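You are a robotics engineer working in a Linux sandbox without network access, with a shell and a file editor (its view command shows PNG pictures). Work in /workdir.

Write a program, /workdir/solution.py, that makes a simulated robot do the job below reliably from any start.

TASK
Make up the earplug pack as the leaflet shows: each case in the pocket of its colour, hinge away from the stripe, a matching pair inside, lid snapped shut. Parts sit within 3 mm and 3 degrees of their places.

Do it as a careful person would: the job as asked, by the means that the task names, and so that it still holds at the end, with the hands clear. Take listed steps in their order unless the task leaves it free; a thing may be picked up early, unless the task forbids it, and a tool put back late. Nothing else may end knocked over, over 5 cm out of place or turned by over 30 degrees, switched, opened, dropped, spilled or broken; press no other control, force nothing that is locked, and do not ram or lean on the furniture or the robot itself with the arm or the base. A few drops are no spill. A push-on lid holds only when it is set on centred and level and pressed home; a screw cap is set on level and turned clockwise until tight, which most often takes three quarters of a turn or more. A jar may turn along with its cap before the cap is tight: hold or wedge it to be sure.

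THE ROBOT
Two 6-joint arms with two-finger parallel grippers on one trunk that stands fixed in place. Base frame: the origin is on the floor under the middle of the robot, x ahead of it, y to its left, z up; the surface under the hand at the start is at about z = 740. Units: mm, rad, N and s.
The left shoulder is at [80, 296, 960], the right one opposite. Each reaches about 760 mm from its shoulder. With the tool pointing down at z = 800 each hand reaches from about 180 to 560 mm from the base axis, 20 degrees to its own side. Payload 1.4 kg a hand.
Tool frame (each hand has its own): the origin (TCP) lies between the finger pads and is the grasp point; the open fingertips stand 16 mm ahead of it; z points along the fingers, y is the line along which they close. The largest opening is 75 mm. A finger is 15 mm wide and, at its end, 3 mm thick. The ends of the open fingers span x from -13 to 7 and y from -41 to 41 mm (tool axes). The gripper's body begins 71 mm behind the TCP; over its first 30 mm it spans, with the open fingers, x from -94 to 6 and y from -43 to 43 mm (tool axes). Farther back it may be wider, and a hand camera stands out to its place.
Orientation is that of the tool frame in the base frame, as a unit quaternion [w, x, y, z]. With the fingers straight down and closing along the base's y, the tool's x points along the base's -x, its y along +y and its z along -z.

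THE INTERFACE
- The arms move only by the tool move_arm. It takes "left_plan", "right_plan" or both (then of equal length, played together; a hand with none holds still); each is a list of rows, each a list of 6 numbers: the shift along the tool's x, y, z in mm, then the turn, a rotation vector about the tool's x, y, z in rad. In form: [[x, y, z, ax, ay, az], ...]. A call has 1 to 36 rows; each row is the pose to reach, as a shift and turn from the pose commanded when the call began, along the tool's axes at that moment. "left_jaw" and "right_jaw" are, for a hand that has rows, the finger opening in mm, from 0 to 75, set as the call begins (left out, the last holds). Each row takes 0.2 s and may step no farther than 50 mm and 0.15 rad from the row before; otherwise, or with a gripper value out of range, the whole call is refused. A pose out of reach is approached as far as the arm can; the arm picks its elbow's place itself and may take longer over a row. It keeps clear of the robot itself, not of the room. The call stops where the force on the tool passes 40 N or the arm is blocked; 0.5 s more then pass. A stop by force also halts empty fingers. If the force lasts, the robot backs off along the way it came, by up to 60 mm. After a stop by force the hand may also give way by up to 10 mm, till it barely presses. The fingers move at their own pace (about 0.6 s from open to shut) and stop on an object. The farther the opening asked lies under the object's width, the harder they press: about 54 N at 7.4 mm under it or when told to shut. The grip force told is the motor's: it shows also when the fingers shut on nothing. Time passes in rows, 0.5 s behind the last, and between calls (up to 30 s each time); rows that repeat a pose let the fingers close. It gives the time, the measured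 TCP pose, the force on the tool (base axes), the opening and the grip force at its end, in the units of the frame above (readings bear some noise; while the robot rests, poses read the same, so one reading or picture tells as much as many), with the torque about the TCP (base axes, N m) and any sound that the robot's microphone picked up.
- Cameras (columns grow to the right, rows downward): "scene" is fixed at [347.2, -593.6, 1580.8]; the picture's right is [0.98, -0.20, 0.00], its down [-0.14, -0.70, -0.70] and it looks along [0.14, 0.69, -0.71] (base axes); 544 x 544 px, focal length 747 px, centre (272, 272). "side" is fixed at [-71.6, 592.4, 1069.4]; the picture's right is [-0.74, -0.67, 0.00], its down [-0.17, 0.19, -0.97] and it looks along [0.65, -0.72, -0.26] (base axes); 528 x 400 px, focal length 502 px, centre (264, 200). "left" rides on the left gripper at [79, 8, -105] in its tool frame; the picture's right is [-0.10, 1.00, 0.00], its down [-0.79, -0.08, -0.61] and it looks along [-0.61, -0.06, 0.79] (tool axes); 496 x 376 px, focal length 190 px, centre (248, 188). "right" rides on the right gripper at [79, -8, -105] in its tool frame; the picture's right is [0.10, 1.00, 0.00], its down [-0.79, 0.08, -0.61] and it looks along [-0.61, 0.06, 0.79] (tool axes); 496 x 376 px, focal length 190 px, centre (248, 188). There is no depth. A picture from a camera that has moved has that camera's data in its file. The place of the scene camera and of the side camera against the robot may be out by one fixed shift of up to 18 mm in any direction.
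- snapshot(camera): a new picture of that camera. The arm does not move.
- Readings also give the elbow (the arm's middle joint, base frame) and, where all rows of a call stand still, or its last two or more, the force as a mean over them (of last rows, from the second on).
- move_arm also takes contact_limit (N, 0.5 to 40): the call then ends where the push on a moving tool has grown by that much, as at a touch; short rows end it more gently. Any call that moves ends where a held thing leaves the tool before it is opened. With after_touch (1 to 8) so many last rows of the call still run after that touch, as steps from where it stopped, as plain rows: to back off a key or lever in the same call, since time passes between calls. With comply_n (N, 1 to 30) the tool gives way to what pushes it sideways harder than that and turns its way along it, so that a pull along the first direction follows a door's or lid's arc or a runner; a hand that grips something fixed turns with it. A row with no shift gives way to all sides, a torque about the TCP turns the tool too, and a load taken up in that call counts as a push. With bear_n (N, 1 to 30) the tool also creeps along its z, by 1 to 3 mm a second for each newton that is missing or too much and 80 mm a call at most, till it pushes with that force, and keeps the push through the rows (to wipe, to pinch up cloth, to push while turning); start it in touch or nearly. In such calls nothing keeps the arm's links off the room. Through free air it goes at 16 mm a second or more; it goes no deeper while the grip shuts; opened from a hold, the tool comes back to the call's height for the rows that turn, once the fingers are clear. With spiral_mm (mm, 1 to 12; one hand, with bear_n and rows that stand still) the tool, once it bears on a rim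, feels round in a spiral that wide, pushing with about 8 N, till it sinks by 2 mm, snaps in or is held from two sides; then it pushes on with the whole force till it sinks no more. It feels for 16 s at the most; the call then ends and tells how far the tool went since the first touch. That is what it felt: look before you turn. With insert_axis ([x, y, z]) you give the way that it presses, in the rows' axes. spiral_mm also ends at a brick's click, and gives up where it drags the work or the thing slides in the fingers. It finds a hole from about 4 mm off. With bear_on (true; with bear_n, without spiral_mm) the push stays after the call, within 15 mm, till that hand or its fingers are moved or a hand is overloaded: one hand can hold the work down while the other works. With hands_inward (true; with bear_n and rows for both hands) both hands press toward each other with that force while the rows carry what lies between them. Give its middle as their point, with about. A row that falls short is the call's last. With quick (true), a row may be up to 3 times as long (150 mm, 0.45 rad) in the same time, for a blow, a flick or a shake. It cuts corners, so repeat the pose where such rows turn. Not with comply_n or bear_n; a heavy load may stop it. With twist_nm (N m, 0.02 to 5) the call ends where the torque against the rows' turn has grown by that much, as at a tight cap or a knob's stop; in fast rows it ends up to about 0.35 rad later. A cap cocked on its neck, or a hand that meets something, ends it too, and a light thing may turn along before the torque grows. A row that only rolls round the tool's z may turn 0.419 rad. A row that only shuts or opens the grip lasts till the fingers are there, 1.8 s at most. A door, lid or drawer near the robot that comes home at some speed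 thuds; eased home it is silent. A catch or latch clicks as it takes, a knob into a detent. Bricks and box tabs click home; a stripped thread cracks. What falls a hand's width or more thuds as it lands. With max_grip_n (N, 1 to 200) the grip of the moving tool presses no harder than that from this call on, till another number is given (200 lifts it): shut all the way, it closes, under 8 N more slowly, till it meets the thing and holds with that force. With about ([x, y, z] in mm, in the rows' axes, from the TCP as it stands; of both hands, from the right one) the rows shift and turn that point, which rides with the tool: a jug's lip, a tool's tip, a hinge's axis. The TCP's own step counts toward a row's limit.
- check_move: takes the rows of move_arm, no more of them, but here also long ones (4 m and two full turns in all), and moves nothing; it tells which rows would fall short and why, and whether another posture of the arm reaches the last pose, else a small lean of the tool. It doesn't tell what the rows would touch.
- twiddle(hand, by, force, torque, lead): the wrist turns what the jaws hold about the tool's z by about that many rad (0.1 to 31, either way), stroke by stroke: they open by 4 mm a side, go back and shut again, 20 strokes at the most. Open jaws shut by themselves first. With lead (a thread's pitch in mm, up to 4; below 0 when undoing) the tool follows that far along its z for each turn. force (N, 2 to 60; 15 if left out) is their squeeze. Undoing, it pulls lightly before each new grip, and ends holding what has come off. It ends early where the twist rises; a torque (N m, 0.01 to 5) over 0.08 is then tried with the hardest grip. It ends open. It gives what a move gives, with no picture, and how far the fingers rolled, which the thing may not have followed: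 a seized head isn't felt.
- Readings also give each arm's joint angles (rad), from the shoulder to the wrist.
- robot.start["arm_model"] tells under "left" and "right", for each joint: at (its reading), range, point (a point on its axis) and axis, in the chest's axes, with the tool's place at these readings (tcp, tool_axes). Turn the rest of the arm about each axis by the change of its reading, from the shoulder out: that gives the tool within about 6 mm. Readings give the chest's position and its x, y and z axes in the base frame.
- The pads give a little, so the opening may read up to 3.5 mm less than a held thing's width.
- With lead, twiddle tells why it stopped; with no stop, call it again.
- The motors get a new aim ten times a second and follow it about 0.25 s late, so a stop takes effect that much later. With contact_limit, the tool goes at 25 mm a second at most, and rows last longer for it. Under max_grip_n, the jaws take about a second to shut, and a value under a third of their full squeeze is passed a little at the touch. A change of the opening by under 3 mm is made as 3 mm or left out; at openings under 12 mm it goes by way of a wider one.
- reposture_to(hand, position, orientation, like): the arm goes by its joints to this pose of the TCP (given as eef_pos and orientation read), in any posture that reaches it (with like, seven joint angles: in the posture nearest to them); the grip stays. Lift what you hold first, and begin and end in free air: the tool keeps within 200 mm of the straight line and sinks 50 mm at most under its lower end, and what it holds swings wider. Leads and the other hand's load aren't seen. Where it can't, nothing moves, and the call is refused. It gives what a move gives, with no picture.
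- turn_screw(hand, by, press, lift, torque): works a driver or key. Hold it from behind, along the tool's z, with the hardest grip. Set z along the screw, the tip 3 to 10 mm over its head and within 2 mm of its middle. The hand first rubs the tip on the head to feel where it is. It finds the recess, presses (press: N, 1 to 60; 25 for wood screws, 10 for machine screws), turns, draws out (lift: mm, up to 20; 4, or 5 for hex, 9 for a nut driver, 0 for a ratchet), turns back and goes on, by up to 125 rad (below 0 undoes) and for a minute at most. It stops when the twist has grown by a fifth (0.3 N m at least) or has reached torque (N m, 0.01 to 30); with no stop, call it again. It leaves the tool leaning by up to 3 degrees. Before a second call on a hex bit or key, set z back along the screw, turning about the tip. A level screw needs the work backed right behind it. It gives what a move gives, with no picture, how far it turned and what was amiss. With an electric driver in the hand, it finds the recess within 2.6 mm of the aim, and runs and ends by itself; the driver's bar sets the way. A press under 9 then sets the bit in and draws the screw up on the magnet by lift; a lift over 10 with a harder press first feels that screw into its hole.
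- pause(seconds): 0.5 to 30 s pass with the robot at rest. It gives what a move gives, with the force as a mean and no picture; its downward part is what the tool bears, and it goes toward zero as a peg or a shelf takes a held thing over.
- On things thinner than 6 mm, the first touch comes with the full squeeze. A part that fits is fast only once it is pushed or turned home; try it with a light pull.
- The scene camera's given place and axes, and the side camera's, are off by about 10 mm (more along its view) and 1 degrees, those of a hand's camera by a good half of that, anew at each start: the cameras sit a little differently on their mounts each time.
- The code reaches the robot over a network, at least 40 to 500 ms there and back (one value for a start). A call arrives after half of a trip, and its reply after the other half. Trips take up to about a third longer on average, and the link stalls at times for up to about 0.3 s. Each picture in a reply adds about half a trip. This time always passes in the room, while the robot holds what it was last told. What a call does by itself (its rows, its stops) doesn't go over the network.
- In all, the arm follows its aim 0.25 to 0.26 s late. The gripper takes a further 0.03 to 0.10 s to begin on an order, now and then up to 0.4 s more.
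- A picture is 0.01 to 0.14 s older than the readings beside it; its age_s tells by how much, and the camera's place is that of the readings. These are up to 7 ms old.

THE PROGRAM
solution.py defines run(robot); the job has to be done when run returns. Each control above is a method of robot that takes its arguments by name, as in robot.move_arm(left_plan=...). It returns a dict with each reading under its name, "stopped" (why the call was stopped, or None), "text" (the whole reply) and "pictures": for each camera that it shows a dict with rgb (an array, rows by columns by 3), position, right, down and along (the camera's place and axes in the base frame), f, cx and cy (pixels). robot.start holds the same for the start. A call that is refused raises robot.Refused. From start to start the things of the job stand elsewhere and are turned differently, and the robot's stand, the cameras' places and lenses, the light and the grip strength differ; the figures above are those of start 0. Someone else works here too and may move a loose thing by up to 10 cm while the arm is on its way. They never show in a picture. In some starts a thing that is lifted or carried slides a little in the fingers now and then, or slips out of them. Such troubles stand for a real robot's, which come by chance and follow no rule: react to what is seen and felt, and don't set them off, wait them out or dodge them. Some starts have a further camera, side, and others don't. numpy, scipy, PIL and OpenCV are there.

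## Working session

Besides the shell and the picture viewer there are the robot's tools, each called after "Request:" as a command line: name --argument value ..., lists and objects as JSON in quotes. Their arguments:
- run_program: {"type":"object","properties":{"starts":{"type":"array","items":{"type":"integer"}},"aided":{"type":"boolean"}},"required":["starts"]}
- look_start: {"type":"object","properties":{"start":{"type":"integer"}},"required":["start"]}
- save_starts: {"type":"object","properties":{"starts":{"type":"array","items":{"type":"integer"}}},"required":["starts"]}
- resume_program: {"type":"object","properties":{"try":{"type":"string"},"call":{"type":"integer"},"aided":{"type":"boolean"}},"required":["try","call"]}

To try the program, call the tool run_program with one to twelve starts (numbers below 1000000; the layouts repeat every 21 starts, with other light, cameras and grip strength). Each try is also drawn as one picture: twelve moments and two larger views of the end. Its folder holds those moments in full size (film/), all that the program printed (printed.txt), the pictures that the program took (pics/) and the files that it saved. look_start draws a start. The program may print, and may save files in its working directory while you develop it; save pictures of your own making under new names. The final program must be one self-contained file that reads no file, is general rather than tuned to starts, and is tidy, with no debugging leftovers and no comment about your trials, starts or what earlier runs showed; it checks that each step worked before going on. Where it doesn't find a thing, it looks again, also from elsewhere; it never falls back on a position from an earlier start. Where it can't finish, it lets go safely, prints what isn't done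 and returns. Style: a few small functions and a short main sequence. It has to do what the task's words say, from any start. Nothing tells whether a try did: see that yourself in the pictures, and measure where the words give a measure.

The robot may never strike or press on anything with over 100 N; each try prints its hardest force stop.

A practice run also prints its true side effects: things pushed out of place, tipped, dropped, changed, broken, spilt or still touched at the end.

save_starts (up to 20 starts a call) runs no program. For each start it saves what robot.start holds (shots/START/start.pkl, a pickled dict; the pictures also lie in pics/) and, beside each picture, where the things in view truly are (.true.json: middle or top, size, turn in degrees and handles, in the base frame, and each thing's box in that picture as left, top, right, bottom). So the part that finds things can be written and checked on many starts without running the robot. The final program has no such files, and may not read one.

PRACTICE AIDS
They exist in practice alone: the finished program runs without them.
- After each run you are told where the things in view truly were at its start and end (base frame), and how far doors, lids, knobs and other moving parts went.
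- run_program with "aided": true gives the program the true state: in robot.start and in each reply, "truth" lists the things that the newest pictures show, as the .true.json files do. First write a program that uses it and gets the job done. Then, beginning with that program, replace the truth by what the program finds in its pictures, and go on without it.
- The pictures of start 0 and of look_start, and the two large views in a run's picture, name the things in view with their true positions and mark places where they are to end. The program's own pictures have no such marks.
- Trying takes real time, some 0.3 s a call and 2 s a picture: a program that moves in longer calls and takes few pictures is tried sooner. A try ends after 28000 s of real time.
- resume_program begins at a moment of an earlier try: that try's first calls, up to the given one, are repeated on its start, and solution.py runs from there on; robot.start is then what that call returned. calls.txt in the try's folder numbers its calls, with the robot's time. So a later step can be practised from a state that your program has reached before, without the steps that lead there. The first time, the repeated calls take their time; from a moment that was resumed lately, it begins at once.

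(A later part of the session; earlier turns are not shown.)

```bash
cd /workdir && cat p1_geom.py p2_shapes.py p3_view.py
```

```text
"""Makes up the earplug pack: cases into their pockets, a pair of plugs into each, lids shut."""
from contextlib import suppress
from copy import copy
from dataclasses import dataclass, replace
from itertools import product

import cv2
import numpy as np
from scipy.spatial.transform import Rotation

cv2.setNumThreads(1)

# ---------------------------------------------------------------- poses (4 x 4 matrices, mm)


def turn(vector):
    return Rotation.from_rotvec(vector).as_matrix()


def turn_vector(matrix):
    return Rotation.from_matrix(matrix[:3, :3]).as_rotvec()


def pose(position=(0, 0, 0), axes=np.eye(3)):
    result = np.eye(4)
    result[:3, :3], result[:3, 3] = axes, position
    return result


def step_pose(step):
    """The pose that a shift and a rotation vector lead to."""
    return pose(step[:3], turn(step[3:6]))


def flat_pose(x, y, z, yaw=0.0):
    return pose((x, y, z), turn([0, 0, yaw]))


def inverse(frame):
    return pose(-frame[:3, :3].T @ frame[:3, 3], frame[:3, :3].T)


def apply(frame, points):
    return np.asarray(points, float) @ frame[:3, :3].T + frame[:3, 3]


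def shifted(frame, shift):
    return pose(frame[:3, 3] + shift, frame[:3, :3])


def at_height(frame, z):
    return shifted(frame, [0, 0, z - frame[2, 3]])


def yaw_of(frame):
    """The heading of a frame, judged by its y axis."""
    return np.arctan2(-frame[0, 1], frame[1, 1])


def hand_axes(lean, yaw=0.0, roll=0.0):
    """Fingers down and closing along y, leant outward, rolled about x and turned about z."""
    return turn([0, 0, yaw]) @ turn([roll, 0, 0]) @ turn([0, -lean, 0]) @ np.diag([-1.0, 1, -1])



# ---------------------------------------------------------------- shapes
# The board's frame has its origin in the middle of the board's top, with x towards the leaflet.
# A case has its origin under its middle and its hinge at +x; a plug has its tip at +x.

COLOURS = ("red", "yellow", "green", "blue")
BOARD_HEIGHT, TABLE = 751.0, -11.0
BOARD_HALF = np.array([109.3, 278.9])
TRAY_X, TRAY_HALF, TRAY_TOP = 30.0, np.array([33.25, 114.2]), 7.8
POCKET_X, POCKET_YS, POCKET_FLOOR = 35.0, (82.5, 27.5, -27.5, -82.5), 3.5
STRIPE_X = 5.9
STANDS = np.array([(-72.0, side * (60.0 + 48 * k)) for side in (1, -1) for k in range(4)])
STAND_TOP, PLUG_ON_STAND, PLUG_RADIUS = 10.9, 14.5, 5.7
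CASE_HALF, CASE_HEIGHT, CASE_FLOOR, LID_DEPTH = 17.5, 10.3, 2.4, 5.7
HINGE = np.array([17.9, 0, CASE_HEIGHT])
LID_OPEN = np.radians(146.8)


def oblong(half_x, half_y, z, pieces=(1, 1)):
    """The corners of a level rectangle, clockwise from above, with its sides cut into pieces."""
    ends = np.array([(-half_x, -half_y, z), (-half_x, half_y, z), (half_x, half_y, z), (half_x, -half_y, z)])
    return np.vstack([np.linspace(ends[k - 1], ends[k], pieces[(k + 1) % 2], endpoint=False) for k in range(4)])


def rounded_square(half, radius, z):
    angles = np.radians([90 * quarter + 30 * k for quarter in range(4) for k in range(4)])
    centres = (half - radius) * np.repeat([(1, 1), (-1, 1), (-1, -1), (1, -1)], 4, axis=0)
    return np.column_stack([centres + radius * np.column_stack([np.cos(angles), np.sin(angles)]), np.full(16, z)])


def fixture_shape():
    """The board, tray, stripes and plug stands: corners, edges, what lies inside those, stands."""
    loops = [(oblong(*BOARD_HALF, 0, (14, 6)) - [0.4, 0, 0], "wood"),
             (oblong(*TRAY_HALF, TRAY_TOP, (6, 2)) + [TRAY_X, 0, 0], "white")]
    loops += [(oblong(4.97, 16.95, TRAY_TOP + 0.1) + [STRIPE_X, y, 0], "paint") for y in POCKET_YS]
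    corners, edges, inside = [], [], []
    for loop, material in loops:
        numbers = len(corners) + np.arange(len(loop))
        edges += zip(numbers, np.roll(numbers, -1))
        inside += [material] * len(loop)
        corners += list(loop)
    stands = len(corners) + np.arange(8 * len(STANDS)).reshape(-1, 8)
    for x, y in STANDS:
        corners += list(np.vstack([oblong(6.8, 9.3, z) for z in (0, STAND_TOP)]) + [x - 2.6, y, 0])
    return np.array(corners), np.array(edges), np.array(inside), stands


FIXTURE, FIXTURE_EDGES, FIXTURE_INSIDE, STAND_PARTS = fixture_shape()
TRAY_PART = np.unique(FIXTURE_EDGES[FIXTURE_INSIDE != "wood"])

# The coloured core of a case (its rims are nearly clear), then the lines where its light floors end.
CASE_BODY = np.vstack([rounded_square(16.9, 6.4, 1.5), rounded_square(15.6, 4.6, 11.3),
                       [(-17.5, -11, 10.25), (-17.5, 11, 10.25), (16.2, 9, 2), (16.2, -9, 2)]])
CASE_LID = np.vstack([rounded_square(17.1, 6.6, CASE_HEIGHT), rounded_square(17.1, 7.2, CASE_HEIGHT + 4.8),
                      [(-15.85, 9, CASE_HEIGHT + 5.5), (-15.85, -9, CASE_HEIGHT + 5.5)]])
CASE_LINES = np.array([(32, 33), (34, 35), (68, 69)])
PLUG = np.array([(x, radius * np.cos(angle), radius * np.sin(angle)) for angle in np.arange(16) * np.pi / 8
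                 for x, radius in ((-12.1, 4.4), (-10.5, 5.9), (-3.5, 5.6), (2.1, 5.3), (9.2, 4.3), (10.9, 2.9))])

# A finger's outline in the tool's frame: down its outer edge, over the tip and up its far edge.
FINGER = np.array([(6, 15.8, -32), (6, 11.6, -22), (6, 7.4, -12), (6, 5.3, -1), (6, 4.0, 6), (6, 2.8, 13), (6, 1.95, 16),
                   (6, 0, 16), (-5.2, 0, 16), (-10.8, 0, 10), (-17.1, 0, 3), (-22.5, 0, -5), (-37.5, 0, -28)]) + [0, 0.4, 0]
FINGER_ROOT = np.array([(6, 0, -12), (6, 7.8, -12), (-27, 0, -12), (6, 27, -55), (6, 0, -55), (-60, 0, -55)])
PALM = np.array([(x, y, z) for x in (-94, 6) for y in (-65, 65) for z in (-50, -75)])
FINGERTIP = np.array([6.0, 0, 16])


def both_fingers(corners, opening):
    finger = corners + [0, opening / 2, 0]
    return finger * [1, -1, 1], finger[::-1]


@dataclass(eq=False)
class Thing:
    """A case or a plug, and its pose on the board."""
    kind: str
    colour: str
    pose: np.ndarray
    lid: float = LID_OPEN
    lost: bool = False

    def __str__(self):
        return f"{self.colour} {self.kind}"

    def parts(self):
        return [np.arange(96)] if self.kind == "plug" else [np.arange(32), np.arange(36, 68)]

    def corners(self, lid_change=0.0):
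        if self.kind == "plug":
            return PLUG
        return np.vstack([CASE_BODY, (CASE_LID - HINGE) @ turn([0, self.lid + lid_change, 0]).T + HINGE])


class Scene:
    """What is known of the board: its things, its pockets' colours, and how its tray has shifted."""

    def __init__(self):
        self.cases = {colour: Thing("case", colour, pose(), lost=True) for colour in COLOURS}
        self.plugs = {colour: [Thing("plug", colour, pose(), lost=True) for _ in range(2)] for colour in COLOURS}
        self.things = list(self.cases.values()) + sum(self.plugs.values(), [])
        self.pocket_ys, self.tray = {}, pose()

    def known(self, but=None):
        return [thing for thing in self.things if not thing.lost and thing is not but]

    def pocket(self, colour):
        return self.tray @ flat_pose(POCKET_X, self.pocket_ys[colour], POCKET_FLOOR)

# ---------------------------------------------------------------- pictures and outline fitting

TINTS = {"red": (3.0, 1.5), "yellow": (-1.5, -3.0), "green": (-3.5, -2.0), "blue": (-1.5, 2.5)}


def ramp(value, low, high):
    return np.clip((value - low) / (high - low), 0, 1)


class View:
    """A picture, its camera's pose, and how much each pixel looks like each material."""

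    def __init__(self, picture):
        self.rgb = picture["rgb"].astype(np.float32)
        self.focal = picture["f"]
        self.centre = np.array([picture["cx"], picture["cy"]]) - 0.5
        axes = np.column_stack([picture[name] for name in ("right", "down", "along")])
        self.camera = pose(picture["position"], Rotation.from_matrix(axes).as_matrix())
        self.hidden = np.zeros(self.rgb.shape[:2], np.uint8)
        soft = cv2.GaussianBlur(self.rgb, (0, 0), 0.7) + 3
        warm, cold = np.log(soft[..., 0] / soft[..., 1]), np.log(soft[..., 2] / soft[..., 1])
        light = soft.max(axis=2)
        lit = ramp(light, 10, 18)
        self.looks = {
            "red": ramp(warm, 0.6, 0.9) * ramp(cold, -1.3, -1.0) * lit,
            "yellow": ramp(cold, -0.8, -1.15) * ramp(warm, -0.1, 0.1) * ramp(warm, 0.85, 0.65) * lit,
            "green": ramp(warm, -0.1, -0.45) * ramp(cold, 0.0, -0.2) * lit,
            "blue": ramp(cold, -0.05, 0.25) * ramp(warm, 0.1, -0.1) * lit,
            "wood": ramp(warm - cold, 0.42, 0.6) * ramp(warm, 0.0, 0.12) * ramp(warm, 0.7, 0.55)
            * ramp(cold, -1.1, -0.85) * ramp(light, 20, 45),
            "white": ramp(np.hypot(warm - 0.1, cold + 0.15), 0.36, 0.22) * ramp(light, 35, 80),
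            "dark": ramp(light, 85, 50),
            "light": 2.5 * np.log(light),
        }
        self.looks["paint"] = np.max([self.looks[colour] for colour in COLOURS], axis=0)
        for colour, (by_warm, by_cold) in TINTS.items():
            self.looks[colour + " tint"] = by_warm * warm + by_cold * cold

    def project(self, points):
        """Pixels of points given in the camera's frame."""
        return self.centre + self.focal * points[..., :2] / np.maximum(points[..., 2:], 5.0)

    def pixels(self, points):
        return self.project(apply(inverse(self.camera), points))

    def on_plane(self, pixels, height):
        """Where the rays of these pixels meet a level plane."""
        rays = np.insert((np.asarray(pixels) - self.centre) / self.focal, 2, 1.0, axis=-1)
        rays = rays @ self.camera[:3, :3].T
        return self.camera[:3, 3] + rays * (height - self.camera[2, 3]) / np.minimum(rays[..., 2:], -1e-3)

    def shows(self, pixels):
        return sample(1 - self.hidden, pixels, cv2.INTER_NEAREST) > 0

    def cover(self, mask, points, margin):
        """Marks the outline of a convex body (camera frame) in a mask."""
        hull = np.round(cv2.convexHull(self.project(points).astype(np.float32))).astype(np.int32)
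        cv2.fillConvexPoly(mask, hull, 1)
        if margin:
            cv2.polylines(mask, [hull], True, 1, 2 * margin)


def sample(image, pixels, how=cv2.INTER_LINEAR):
    spots = np.asarray(pixels, np.float32)
    values = cv2.remap(image, spots.reshape(len(spots), -1, 2), None, how)
    return values.reshape(spots.shape[:-1] + image.shape[2:])


def edge_points(view, corners, edges, spacing=3.0):
    """Spreads points over edges (pairs of corner numbers, the inside on their right in the picture).

    Gives each point's edge and its share of the way along it."""
    first, last = corners[edges[:, 0]], corners[edges[:, 1]]
    counts = np.ceil(np.linalg.norm(view.project(last) - view.project(first), axis=1) / spacing)
    counts = np.clip(counts, 1, 40).astype(int)
    which = np.repeat(np.arange(len(edges)), counts)
    rank = np.arange(len(which)) - np.repeat(np.cumsum(counts) - counts, counts)
    ahead = np.minimum(first[which, 2], last[which, 2]) > 15
    return which[ahead], ((rank + 0.5) / counts[which])[ahead]


def find_edges(view, pixels, normals, inside, reach):
    """Seeks, along each normal, the edge at which the given material ends: its offset and trust."""
    steps = np.arange(-2 * reach - 6, 2 * reach + 7) / 2
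    spots = pixels[:, None] + steps[:, None] * normals[:, None]
    along = 0.8 * normals[:, None, ::-1] * [1, -1]
    colour = sum(sample(view.rgb, spots + k * along) for k in (-1, 0, 1)) / 3
    look = np.zeros(spots.shape[:2])
    for name in set(inside):
        look[inside == name] = sample(view.looks[name], spots[inside == name])
    count = len(steps) - 12

    def at(values, *shifts):
        return sum(values[:, 6 + k:6 + k + count] for k in shifts) / len(shifts)

    within, beyond = at(colour, -3, -4), at(colour, 3, 4)
    change = at(colour, 1, 2) - at(colour, -1, -2)
    strength = np.linalg.norm(change / (within + beyond + 24), axis=2)
    darker = ramp(within.sum(axis=2) / (beyond.sum(axis=2) + 1), 1.3, 1.9) * np.isin(inside, ("wood", "white"))[:, None]
    ends = at(look, -3, -4, -5) - at(look, 3, 4, 5) * (1 - darker)
    seen = view.shows(spots)
    score = ends * np.sqrt(ramp(strength, 0.03, 0.5)) * (at(seen * 1.0, -4, 0, 4) == 1)
    best = np.argmax(score * (1 - 0.4 * (steps[6:-6] / reach) ** 2), axis=1)
    rows = np.arange(len(pixels))[:, None]
    near = colour[rows, best[:, None] + np.arange(2, 11)]
    span = near[:, -2:].mean(axis=1) - near[:, :2].mean(axis=1)
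    slope = np.maximum(np.einsum("nkc,nc->nk", np.diff(near, axis=1), span), 0) ** 2 + 1e-9
    fine = slope @ (np.arange(8) - 3.5) / slope.sum(axis=1) / 2
    return steps[6:-6][best] + fine, ramp(score[rows[:, 0], best], 0.12, 0.5)


class Outline:
    """Points on the edges that a model shows in a view."""

    def __init__(self, view, corners, edges, inside, keep=None):
        which, share = edge_points(view, corners, edges)
        self.view, self.edges, self.share, self.inside = view, edges[which], share[:, None], inside[which]
        self.pixels = self.place(corners)
        ends = view.project(corners[self.edges])
        way = ends[:, 1] - ends[:, 0]
        self.normals = way[:, ::-1] * [1, -1] / (np.linalg.norm(way, axis=1, keepdims=True) + 1e-9)
        if len(which):
            good = view.shows(self.pixels) & (keep(self.pixels, which) if keep else True)
            for name in ("edges", "share", "inside", "pixels", "normals"):
                setattr(self, name, getattr(self, name)[good])

    def place(self, corners):
        return self.view.project(corners[self.edges[:, 0]] * (1 - self.share) + corners[self.edges[:, 1]] * self.share)

    def best_shift(self, reach):
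        """The shift in the picture that best brings the outline onto its materials' borders."""
        steps = np.arange(-reach, reach + 1, 2.0)
        shifts = np.stack(np.meshgrid(steps, steps), axis=-1).reshape(-1, 2)
        score = np.zeros(len(shifts))
        for name in set(self.inside) - {"light"}:
            chosen = np.flatnonzero(self.inside == name)[::2]
            spots, out = self.pixels[chosen] + shifts[:, None], 2.5 * self.normals[chosen]
            look = self.view.looks[name.split()[0]]
            gain = (sample(look, spots - out) - sample(look, spots + out)) * self.view.shows(spots + out)
            score += gain.sum(axis=1) * (2 if name == "paint" else 1)
        return shifts[np.argmax(score * (1 - 0.1 * (shifts ** 2).sum(axis=1) / reach ** 2))]


def fit(models, spread, reaches, search=0):
    """Fits numbers to the outlines seen. A model is (view, corners(numbers), outline(corners)).

    The numbers start at zero and are held there by their spread. Gives them, the share of the
    outline that was found, and their remaining covariance."""
    spread = np.asarray(spread, float)
    numbers, share, information = np.zeros(len(spread)), 0.0, np.diag(spread ** -2.0)
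    for reach in ([None] if search else []) + list(reaches):
        slopes, gaps, trusts, worths = [], [], [], []
        for view, corners, outline_of in models:
            outline = outline_of(corners(numbers))
            if len(outline.pixels) < 4:
                continue
            if reach is None:
                gap, trust = outline.normals @ outline.best_shift(search), np.ones(len(outline.pixels))
            else:
                gap, trust = find_edges(view, outline.pixels, outline.normals, outline.inside, reach)
            moved = [outline.place(corners(numbers + nudge)) - outline.pixels for nudge in np.diag(spread * 0.01)]
            slopes.append(np.einsum("knc,nc->nk", moved, outline.normals) / (spread * 0.01))
            gaps.append(gap), trusts.append(trust)
            worths.append(np.where(outline.inside == "light", 6.0 if (reach or 9) < 5 else 0.0, 1.0))
        if not gaps:
            return numbers, 0.0, np.diag(spread ** 2)
        slope, gap, trust = np.vstack(slopes), np.concatenate(gaps), np.concatenate(trusts)
        change, scale = np.zeros(len(spread)), max(0.4, (reach or 20) / 4)
        for widen in (4, 2, 1, 1):
            miss = gap - slope @ change
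            weight = trust * np.concatenate(worths) / (1 + (miss / (widen * scale)) ** 2) ** 2 / (2 * scale) ** 2
            information = slope.T * weight @ slope + np.diag(spread ** -2.0)
            change = np.linalg.solve(information, slope.T * weight @ gap - numbers / spread ** 2)
        numbers = numbers + change
        share = float(np.mean((trust > 0.3) & (np.abs(gap - slope @ change) < 1.0)))
    return numbers, share, np.linalg.inv(information)


def hull_edges(view, corners, numbers):
    hull = numbers[cv2.convexHull(view.project(corners[numbers]).astype(np.float32), returnPoints=False)[:, 0]]
    return np.column_stack([hull, np.roll(hull, -1)])


def body_outline(view, corners, parts, material, lines=()):
    """The outline of a body made of convex parts (lists of corner numbers), and its light borders."""
    hulls = [hull_edges(view, corners, part) for part in parts]
    owner = np.concatenate([np.full(len(hull), k) for k, hull in enumerate(hulls)] + [np.full(len(lines), -1)])

    def outermost(pixels, which):
        good = np.ones(len(pixels), bool)
        for k, part in enumerate(parts if len(parts) > 1 else []):
            mask = np.zeros_like(view.hidden)
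            view.cover(mask, corners[part], 2)
            good &= np.isin(owner[which], (k, -1)) | (sample(mask, pixels, cv2.INTER_NEAREST) == 0)
        return good

    return Outline(view, corners, np.vstack(hulls + list(lines)), np.where(owner < 0, "light", material), outermost)
```

```bash
cd /workdir && cat p4_find.py p5_arm.py
```

```text
# ---------------------------------------------------------------- finding things in a picture

GOOD_MATCH, CLEAR_MATCH = 0.4, 0.5


def hide_hand(view, mount, opening):
    to_camera = inverse(mount)
    for part in both_fingers(FINGER[2:-1], opening) + both_fingers(FINGER_ROOT, opening) + (PALM,):
        view.cover(view.hidden, apply(to_camera, part), 1)


def with_things_hidden(view, things):
    result = copy(view)
    result.hidden = view.hidden.copy()
    for thing in things:
        corners = apply(inverse(view.camera) @ thing.pose, thing.corners())
        for part in thing.parts() if corners[:, 2].min() > 20 else []:
            view.cover(result.hidden, corners[part], 1)
    return result


def fit_mount(mount, shots):
    """Corrects the camera's pose on the hand by the fingers, seen in (view, opening) shots."""
    steps = np.column_stack([np.arange(len(FINGER) - 1), np.arange(1, len(FINGER))])
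    edges = np.vstack([steps, steps + len(FINGER)])

    def model(view, opening):
        fingers = np.vstack(both_fingers(FINGER, opening))
        return (view, lambda numbers: apply(inverse(mount @ step_pose(numbers)), fingers),
                lambda corners: Outline(view, corners, edges, np.full(len(edges), "dark")))

    numbers, share, _ = fit([model(*shot) for shot in shots], [5, 5, 8, 0.008, 0.008, 0.008], [8, 6, 4, 3, 2], 20)
    return mount @ step_pose(numbers), share


def board_pattern(x, y):
    """How much wood, and how much paint, speaks for the board at these points of its frame."""
    def within(centre_x, centre_y, half):
        return (np.abs(x - centre_x) < half[0]) & (np.abs(y - centre_y) < half[1])

    wood = 2.0 * within(0, 0, BOARD_HALF) - within(0, 0, BOARD_HALF + 30) - 4.0 * within(TRAY_X, 0, TRAY_HALF)
    paint = sum(6.0 * within(STRIPE_X, pocket_y, (9, 20)) for pocket_y in POCKET_YS)
    return wood, paint


def rough_board_pose(view):
    """Where the board lies in the frame that the view's camera is given in."""
    cell = 5.0
    xs, ys = np.arange(0, 1000, cell), np.arange(-750, 750, cell)
    points = np.stack(np.meshgrid(xs, ys, [BOARD_HEIGHT], indexing="ij"), axis=-1)[:, :, 0]
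    pixels = view.pixels(points)
    seen = view.shows(pixels) & (apply(inverse(view.camera), points)[..., 2] > 50)
    maps = [(2 * sample(view.looks["wood"], pixels) - 1) * seen, sample(view.looks["paint"], pixels) * seen]
    x, y = np.meshgrid(np.arange(-54, 55) * cell, np.arange(-70, 71) * cell, indexing="ij")
    found = []
    for yaw in np.radians(np.arange(-30, 31, 3)):
        pattern = board_pattern(x * np.cos(yaw) + y * np.sin(yaw), y * np.cos(yaw) - x * np.sin(yaw))
        score = sum(cv2.matchTemplate(layer, weights.astype(np.float32), cv2.TM_CCORR) for layer, weights in zip(maps, pattern))
        row, column = np.unravel_index(np.argmax(score), score.shape)
        found.append((score.max(), xs[row + 54], ys[column + 70], yaw))
    _, x, y, yaw = max(found)
    return flat_pose(x, y, BOARD_HEIGHT, yaw)


def tray_step(numbers):
    return flat_pose(numbers[0], numbers[1], 0, numbers[2])


def fit_camera(view, tray, root, doubt):
    """Fits six numbers for the camera (root makes a step of them) and three for the tray's shift."""
    def corners_for(numbers):
        corners = FIXTURE.copy()
        corners[TRAY_PART] = apply(tray @ tray_step(numbers[6:]), corners[TRAY_PART])
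        return apply(inverse(view.camera @ step_pose(root @ numbers[:6])), corners)

    def outline_of(corners):
        stands = [hull_edges(view, corners, part)[:, ::-1] for part in STAND_PARTS if corners[part, 2].min() > 20]
        edges = np.vstack([FIXTURE_EDGES] + stands)
        return Outline(view, corners, edges, np.append(FIXTURE_INSIDE, ["wood"] * (len(edges) - len(FIXTURE_EDGES))))

    reaches = [reach for reach in (14, 10, 8, 6) if reach < 2 * doubt] + [5, 3, 2]
    return fit([(view, corners_for, outline_of)], [1] * 6 + [0.3, 0.3, 0.002], reaches, 30 if doubt > 6 else 0)


def overlap(view, thing):
    """The share of a thing's outline that its colour fills, less the share that spills round it."""
    corners = apply(inverse(view.camera) @ thing.pose, thing.corners())
    if corners[:, 2].min() < 20:
        return 0.0
    inner, outer = np.zeros_like(view.hidden), np.zeros_like(view.hidden)
    for part in thing.parts():
        view.cover(inner, corners[part], 0)
        view.cover(outer, corners[part], 4)
    look, seen = view.looks[thing.colour], view.hidden == 0
    inside, around = (inner > 0) & seen, (outer > inner) & seen
    return float((look[inside].sum() - look[around].sum()) / max(inside.sum(), 30))


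def fit_thing(views, thing, spread, search=0):
    """Fits a thing's pose and lid; spread tells how far each may be off. Gives it and its share."""
    def model(view):
        start = inverse(view.camera) @ thing.pose
        x, y, z = inverse(start)[:3, 3]
        from_front = thing.kind == "case" and -x > abs(y) and z > 0.35 * np.hypot(x, y)
        lines = CASE_LINES[:3 if thing.lid > 2 else 2 if thing.lid > 1.2 else 0] if from_front else []
        return (view, lambda numbers: apply(start @ step_pose(numbers), thing.corners(numbers[6])),
                lambda corners: body_outline(view, corners, thing.parts(), thing.colour + " tint", lines))

    reaches = [6, 4, 3, 2] if search else [4, 3, 2]
    numbers, share, _ = fit([model(view) for view in views], np.maximum(spread, 1e-4), reaches, search)
    return replace(thing, pose=thing.pose @ step_pose(numbers), lid=thing.lid + numbers[6]), share


def rest_height(kind, x, y):
    """The height of the origin of a thing that lies at this place."""
    lift = PLUG_RADIUS if kind == "plug" else 0.0
    to_pocket = max(abs(x - POCKET_X), min(abs(y - pocket_y) for pocket_y in POCKET_YS))
    if kind == "plug" and np.all(np.abs(STANDS - [x, y]) < [10, 8], axis=1).any():
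        return PLUG_ON_STAND
    if to_pocket < (14 if kind == "plug" else 2.5):
        return POCKET_FLOOR + (CASE_FLOOR + lift if kind == "plug" else 0)
    if np.all(np.abs([x - TRAY_X, y]) < TRAY_HALF):
        return TRAY_TOP + lift
    return lift + (0.0 if np.all(np.abs([x, y]) < BOARD_HALF) else TABLE)


def fit_lying(view, thing, search=0):
    """Fits a thing that lies level. Gives it and how well it matches the picture."""
    thing, share = fit_thing([view], thing, [6, 6, 0, 0, 0, 0.2, 0.005], search)
    return thing, min(overlap(view, thing), 0.5 + share / 2)


def guesses(view, kind, colour, pixel):
    """Ways in which a thing could lie so that the middle of its colour shows at a pixel."""
    middle = np.array([17.0, 0, 10] if kind == "case" else [-1.0, 0, 0])
    places = [(*STANDS[0],), (POCKET_X, POCKET_YS[0]), (STRIPE_X, 0), (-50, 0), (-200, 0)]
    for height, yaw in product({rest_height(kind, *place) for place in places}, np.radians(np.arange(0, 360, 20))):
        x, y, _ = view.on_plane(pixel, height + middle[2]) - turn([0, 0, yaw]) @ middle
        if rest_height(kind, x, y) == height:
            yield Thing(kind, colour, flat_pose(x, y, height, yaw))


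def on_stand(thing):
    return thing.pose[2, 3] > STAND_TOP and np.abs(STANDS - thing.pose[:2, 3]).max(axis=1).min() < 2.5 and abs(yaw_of(thing.pose)) < 0.3


def spot_things(view, kind, colour):
    """All things of a kind and colour that a view shows, each with how well it matches."""
    mask = (view.looks[colour] > 0.4) & (view.hidden == 0)
    mask = cv2.morphologyEx(mask.astype(np.uint8), cv2.MORPH_CLOSE, np.ones((3, 3)))
    _, _, sizes, middles = cv2.connectedComponentsWithStats(mask)
    smallest, largest = (700, 4000) if kind == "case" else (50, 520)
    found = []
    for size, pixel in zip(sizes[1:, cv2.CC_STAT_AREA], middles[1:]):
        point = view.on_plane(pixel, TRAY_TOP)
        area = size * (apply(inverse(view.camera), point)[2] / view.focal) ** 2
        on_stripe = abs(point[0] - STRIPE_X) < 4 and min(abs(point[1] - y) for y in POCKET_YS) < 6
        if smallest < area < largest and -220 < point[0] < 135 and abs(point[1] - view.camera[1, 3]) < 170 and not on_stripe:
            ranked = sorted(guesses(view, kind, colour, pixel), key=lambda guess: -overlap(view, guess))
            fits = [fit_lying(view, guess) for guess in ranked[:4]]
            found += sorted(fits, key=lambda fitted: -fitted[1] - 0.15 * on_stand(fitted[0]))[:1]
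    return found


def sight(view, thing, scene):
    """Finds a thing in a view, at its last place or else anywhere. Tells whether it is there."""
    view = with_things_hidden(view, [other for other in scene.known(but=thing) if other.colour == thing.colour])
    found = [] if thing.lost else [fit_lying(view, thing)]
    if not found or found[0][1] < CLEAR_MATCH:
        found += spot_things(view, thing.kind, thing.colour)
    best, match = max(found + [(thing, 0.0)], key=lambda fitted: fitted[1])
    thing.pose, thing.lost = best.pose if match > GOOD_MATCH else thing.pose, match <= GOOD_MATCH
    return not thing.lost


def stripe_colour(view, pocket_y):
    """The colour of a pocket's stripe, or None where the view doesn't show it."""
    pixels = view.pixels([(STRIPE_X, pocket_y + shift, TRAY_TOP) for shift in np.linspace(-12, 12, 9)])
    shares = {colour: np.mean(sample(view.looks[colour], pixels) * view.shows(pixels)) for colour in COLOURS}
    best = max(shares, key=shares.get)
    return best if shares[best] > 0.3 else None


# ---------------------------------------------------------------- the arms

JOINTS = [0, 1, 3, 4, 5, 6]
# How far each joint trails its command, when turning backward and forward.
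FRICTION = np.array([(6.5, 29, 17, 16, 11, 11), (6.5, 25, 15, 15, 13, 12)]) * 1e-3
SCATTER = np.array([2, 4.5, 9, 5.5, 2, 2]) * 1e-3  # how far from its goal a joint that has moved comes to rest
STIFFNESS = np.array([80, 80, 80, 20, 20, 10]) * 1e3  # N mm per rad
SHOULDER = np.eye(6)[1]
JOINT_DOUBT, BOARD_DOUBT = [0.015, 0.02, 0.02, 0.05, 0.05, 0.05], [30, 30, 8, 0.015, 0.015, 0.06]


class Trouble(Exception):
    """A step did not work out."""


def difference(target, frame):
    """The shift and the rotation vector that lead from a frame to a target."""
    return np.append(target[:3, 3] - frame[:3, 3], turn_vector(target[:3, :3] @ frame[:3, :3].T))


def moved_by(frame, change):
    return pose(frame[:3, 3] + change[:3], turn(change[3:]) @ frame[:3, :3])


class Chain:
    """An arm's kinematics in the base frame."""

    def __init__(self, model, chest):
        self.home, self.limits = np.array(model["at"])[JOINTS], np.array(model["range"])[JOINTS]
        self.limits[2, 0] = 0.3
        self.points = np.array(model["point"])[JOINTS] + chest
        self.axes = np.array(model["axis"])[JOINTS]
        self.axes /= np.linalg.norm(self.axes, axis=1, keepdims=True)
        self.end = pose(np.add(model["tcp"], chest), Rotation.from_matrix(np.transpose(model["tool_axes"])).as_matrix())

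    def tool(self, joints):
        return self.tool_and_slopes(joints)[0]

    def tool_and_slopes(self, joints):
        frame, axes, points = np.eye(4), [], []
        for axis, point, rotation in zip(self.axes, self.points, turn(self.axes * (joints - self.home)[:, None])):
            axes.append(frame[:3, :3] @ axis), points.append(apply(frame, point))
            frame = frame @ pose(point - rotation @ point, rotation)
        tool = frame @ self.end
        return tool, np.hstack([np.cross(axes, tool[:3, 3] - points), axes]).T

    def solve(self, target, joints):
        """The joint angles for a pose, sought from the given ones, and how far they miss it."""
        weights = np.array([1, 1, 1, 200, 200, 200.0])
        for _ in range(30):
            tool, slopes = self.tool_and_slopes(joints)
            miss, slopes = difference(target, tool) * weights, slopes * weights[:, None]
            if np.linalg.norm(miss) < 0.02:
                break
            step = np.linalg.solve(slopes.T @ slopes + 4 * np.eye(6), slopes.T @ miss)
            joints = np.clip(joints + step * min(1, 0.4 / np.abs(step).max()), *self.limits.T)
        return joints, np.linalg.norm(miss)


class Arm:
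    """One arm, steered by where its fingertips truly are on the board.

    A Kalman filter learns the errors of the joint readings and of the board's pose from each
    picture of the hand's camera."""

    def __init__(self, robot, side, scene):
        self.robot, self.side, self.scene, self.reading = robot, side, scene, robot.start
        self.friction, self.parked, self.sees_board = FRICTION.copy(), False, False
        self.sign = 1 if side == "left" else -1
        self.chain = Chain(robot.start["arm_model"][side], robot.start["chest position"])
        self.aim = self.chain.tool(self.joints)
        self.mount = inverse(self.aim) @ View(robot.start["pictures"][side]).camera
        self.board, self.errors, self.residue = np.eye(4), np.zeros(12), np.zeros(6)
        self.doubt = np.diag(JOINT_DOUBT + BOARD_DOUBT) ** 2

    @property
    def joints(self):
        return np.array(self.reading[self.side + "_joint angles"])[JOINTS]

    @property
    def opening(self):
        return self.reading[self.side + "_gripper_width"]

    @property
    def tips(self):
        """The frame between the fingertips' lowest corners, on the board."""
        return moved_by(self.tips_for(self.joints, self.errors), self.residue)

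    def tips_for(self, joints, errors):
        return inverse(self.board @ step_pose(errors[6:])) @ self.chain.tool(joints + errors[:6]) @ pose(FINGERTIP)

    def joints_for(self, tips, near):
        tool = self.board @ step_pose(self.errors[6:]) @ moved_by(tips, -self.residue) @ pose(-FINGERTIP)
        joints, miss = self.chain.solve(tool, near + self.errors[:6])
        return joints - self.errors[:6], miss

    def slopes(self, joints):
        """How the fingertips' frame shifts and turns with each joint."""
        here = self.tips_for(joints, self.errors)
        return np.column_stack([difference(self.tips_for(joints + nudge, self.errors), here) for nudge in np.eye(6) * 1e-4]) * 1e4

    def reaches(self, tips, straightest_elbow=0.62):
        joints, miss = self.joints_for(tips, np.array([0, 0.6, 1.5, 0.7, 1.57, 0]))
        room = np.minimum(joints - self.chain.limits[:, 0], self.chain.limits[:, 1] - joints)
        return miss < 0.5 and room.min() > 0.05 and joints[2] > straightest_elbow

    def play(self, commands, opening=None, **options):
        """Sends rows of joint commands, as the poses that they stand for."""
        poses = [self.aim]
        for command in commands:
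            last, target = poses[-1], self.chain.tool(np.clip(command, *self.chain.limits.T))
            change = difference(target, last)
            count = int(max(np.linalg.norm(change[:3]) / 48, np.linalg.norm(change[3:]) / 0.145)) + 1
            poses += [moved_by(last, change * (k + 1) / count) for k in range(count)]
        if opening is not None:
            options[self.side + "_jaw"] = float(np.clip(opening, 0, 75))
        for first in range(1, len(poses), 36):
            rows = poses[first:first + 36]
            steps = [inverse(self.aim) @ target for target in rows]
            options[self.side + "_plan"] = [[*step[:3, 3], *turn_vector(step)] for step in steps]
            self.reading, self.parked = self.robot.move_arm(**options), False
            self.aim = self.chain.tool(self.joints) if self.reading["stopped"] else rows[-1]
            if self.reading["stopped"]:
                raise Trouble(f"the {self.side} arm stopped: {self.reading['stopped']}")

    def follow(self, path, touching=False, **options):
        """Runs along joint angles, leading each moving joint by what friction holds it back."""
        path = np.vstack([self.joints, path])
        ways = np.clip(np.diff(path, axis=0) / 0.0003, -1, 1)
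        lead = ways * np.where(ways > 0, self.friction[1], self.friction[0])
        rows = path[1:] + lead
        self.play([path[0] + 0.8 * lead[0], *rows, rows[-1], rows[-1], path[-1]], **options)
        short = np.clip((path[-1] - self.joints) * ways[-1], -0.008, 0.008) * (np.abs(ways[-1]) == 1) * (not touching)
        self.friction[(ways[-1] > 0) * 1, np.arange(6)] += 0.35 * short
        self.friction = np.clip(self.friction, 0.6 * FRICTION, 1.5 * FRICTION)

    def trace(self, poses, **options):
        """Takes the fingertips through poses that lie close together."""
        joints, path = self.joints, []
        for target in poses:
            joints, miss = self.joints_for(target, joints)
            path.append(joints)
        if miss > 3:
            raise Trouble(f"the {self.side} arm can't reach there")
        self.follow(path, **options)

    def go(self, target, pace=20.0, **options):
        """Takes the fingertips to a pose along a straight line, at about pace mm a row."""
        change = difference(target, self.tips)
        count = int(np.clip(max(np.linalg.norm(change[:3]) / pace, np.linalg.norm(change[3:]) / 0.05) + 1, 2, 32))
        shares = (1 - np.cos(np.linspace(0, np.pi, count + 1)[1:])) / 2
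        self.trace([moved_by(self.tips, change * share) for share in shares], **options)

    def nudge(self, change, weights):
        """Makes a small change of pose with just those joints whose scatter is worth it."""
        slopes, wanted = weights @ self.slopes(self.joints), weights @ change
        choices = []
        for used in list(product((0, 1), repeat=6))[1:]:
            part = slopes * used
            step = np.linalg.solve(part.T @ part + 400 * np.eye(6), part.T @ wanted)
            choices.append((np.sum((wanted - part @ step) ** 2) + 0.4 * np.sum((SCATTER * part) ** 2), step))
        step = min(choices, key=lambda choice: choice[0])[1]
        self.follow(self.joints + np.outer([0.5, 1], step))

    def swing(self, joints):
        """How the fingertips' frame changes with each millimetre that the shoulder alone raises it."""
        change = self.slopes(joints) @ SHOULDER
        return change / change[2]

    def lower(self, depth):
        """Lowers the fingertips by the shoulder alone, so that the other joints add no scatter."""
        step = -depth * SHOULDER / (self.slopes(self.joints)[2] @ SHOULDER)
        count = int(abs(depth) / 3) + 1
        self.follow(self.joints + np.outer(np.arange(1, count + 1) / count, step), touching=True)

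    def press(self, force):
        """Presses straight down on what the fingertips touch, then eases off."""
        strain = self.slopes(self.joints)[2] * -force / STIFFNESS
        self.play(self.joints + np.outer([0.25, 0.5, 0.7, 0.85, 1, 1, 1, 0.7, 0.35, 0], strain))

    def set_fingers(self, opening, rows=3, **options):
        self.play([self.joints] * rows, opening, **options)

    def snapshot(self):
        return View(self.robot.snapshot(camera=self.side)["pictures"][self.side])

    def camera_for(self, errors):
        return self.tips_for(self.joints, errors) @ pose(-FINGERTIP) @ self.mount

    def find_board(self):
        """Finds the board afresh, wherever it lies in the camera's view."""
        self.board, self.errors[6:], self.residue = np.eye(4), 0, np.zeros(6)
        self.doubt = np.diag(JOINT_DOUBT + BOARD_DOUBT) ** 2
        view = self.snapshot()
        hide_hand(view, self.mount, self.opening)
        view.camera = self.camera_for(self.errors)
        self.board = rough_board_pose(view)
        return self.look(view)

    def look(self, view=None):
        """Takes a picture and finds the hand's place from it. Gives it, placed on the board."""
        view = view or self.snapshot()
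        hide_hand(view, self.mount, self.opening)
        view.camera = self.camera_for(self.errors)
        steps = [inverse(view.camera) @ self.camera_for(self.errors + nudge) for nudge in np.eye(12) * 1e-4]
        slopes = np.array([[*step[:3, 3], *turn_vector(step)] for step in steps]).T * 1e4
        passing = slopes[:, :6] @ slopes[:, :6].T * 1.2e-3 ** 2 + np.diag([0.4, 0.4, 0.4, 0.002, 0.002, 0.002]) ** 2
        root = np.linalg.cholesky(slopes @ self.doubt @ slopes.T + passing)
        doubt = 3 * np.linalg.norm(root * np.array([1.5, 1.5, 0.5, 190, 190, 100])[:, None]) / np.sqrt(2)
        numbers, share, remaining = fit_camera(with_things_hidden(view, self.scene.known()), self.scene.tray, root, doubt)
        self.sees_board = share > 0.62
        if not self.sees_board:
            raise Trouble(f"the {self.side} camera doesn't find the board")
        self.scene.tray = self.scene.tray @ tray_step(numbers[6:])
        numbers, remaining = numbers[:6], remaining[:6, :6]
        gain = self.doubt @ slopes.T @ np.linalg.inv(root).T
        self.errors = self.errors + gain @ numbers
        self.doubt = self.doubt - gain @ (np.eye(6) - remaining) @ gain.T + np.diag([4e-4] * 6 + [0.1] * 3 + [0] * 3) ** 2
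        view.camera = view.camera @ step_pose(root @ numbers)
        self.residue = difference(view.camera @ inverse(self.mount) @ pose(FINGERTIP), self.tips_for(self.joints, self.errors))
        return view
```

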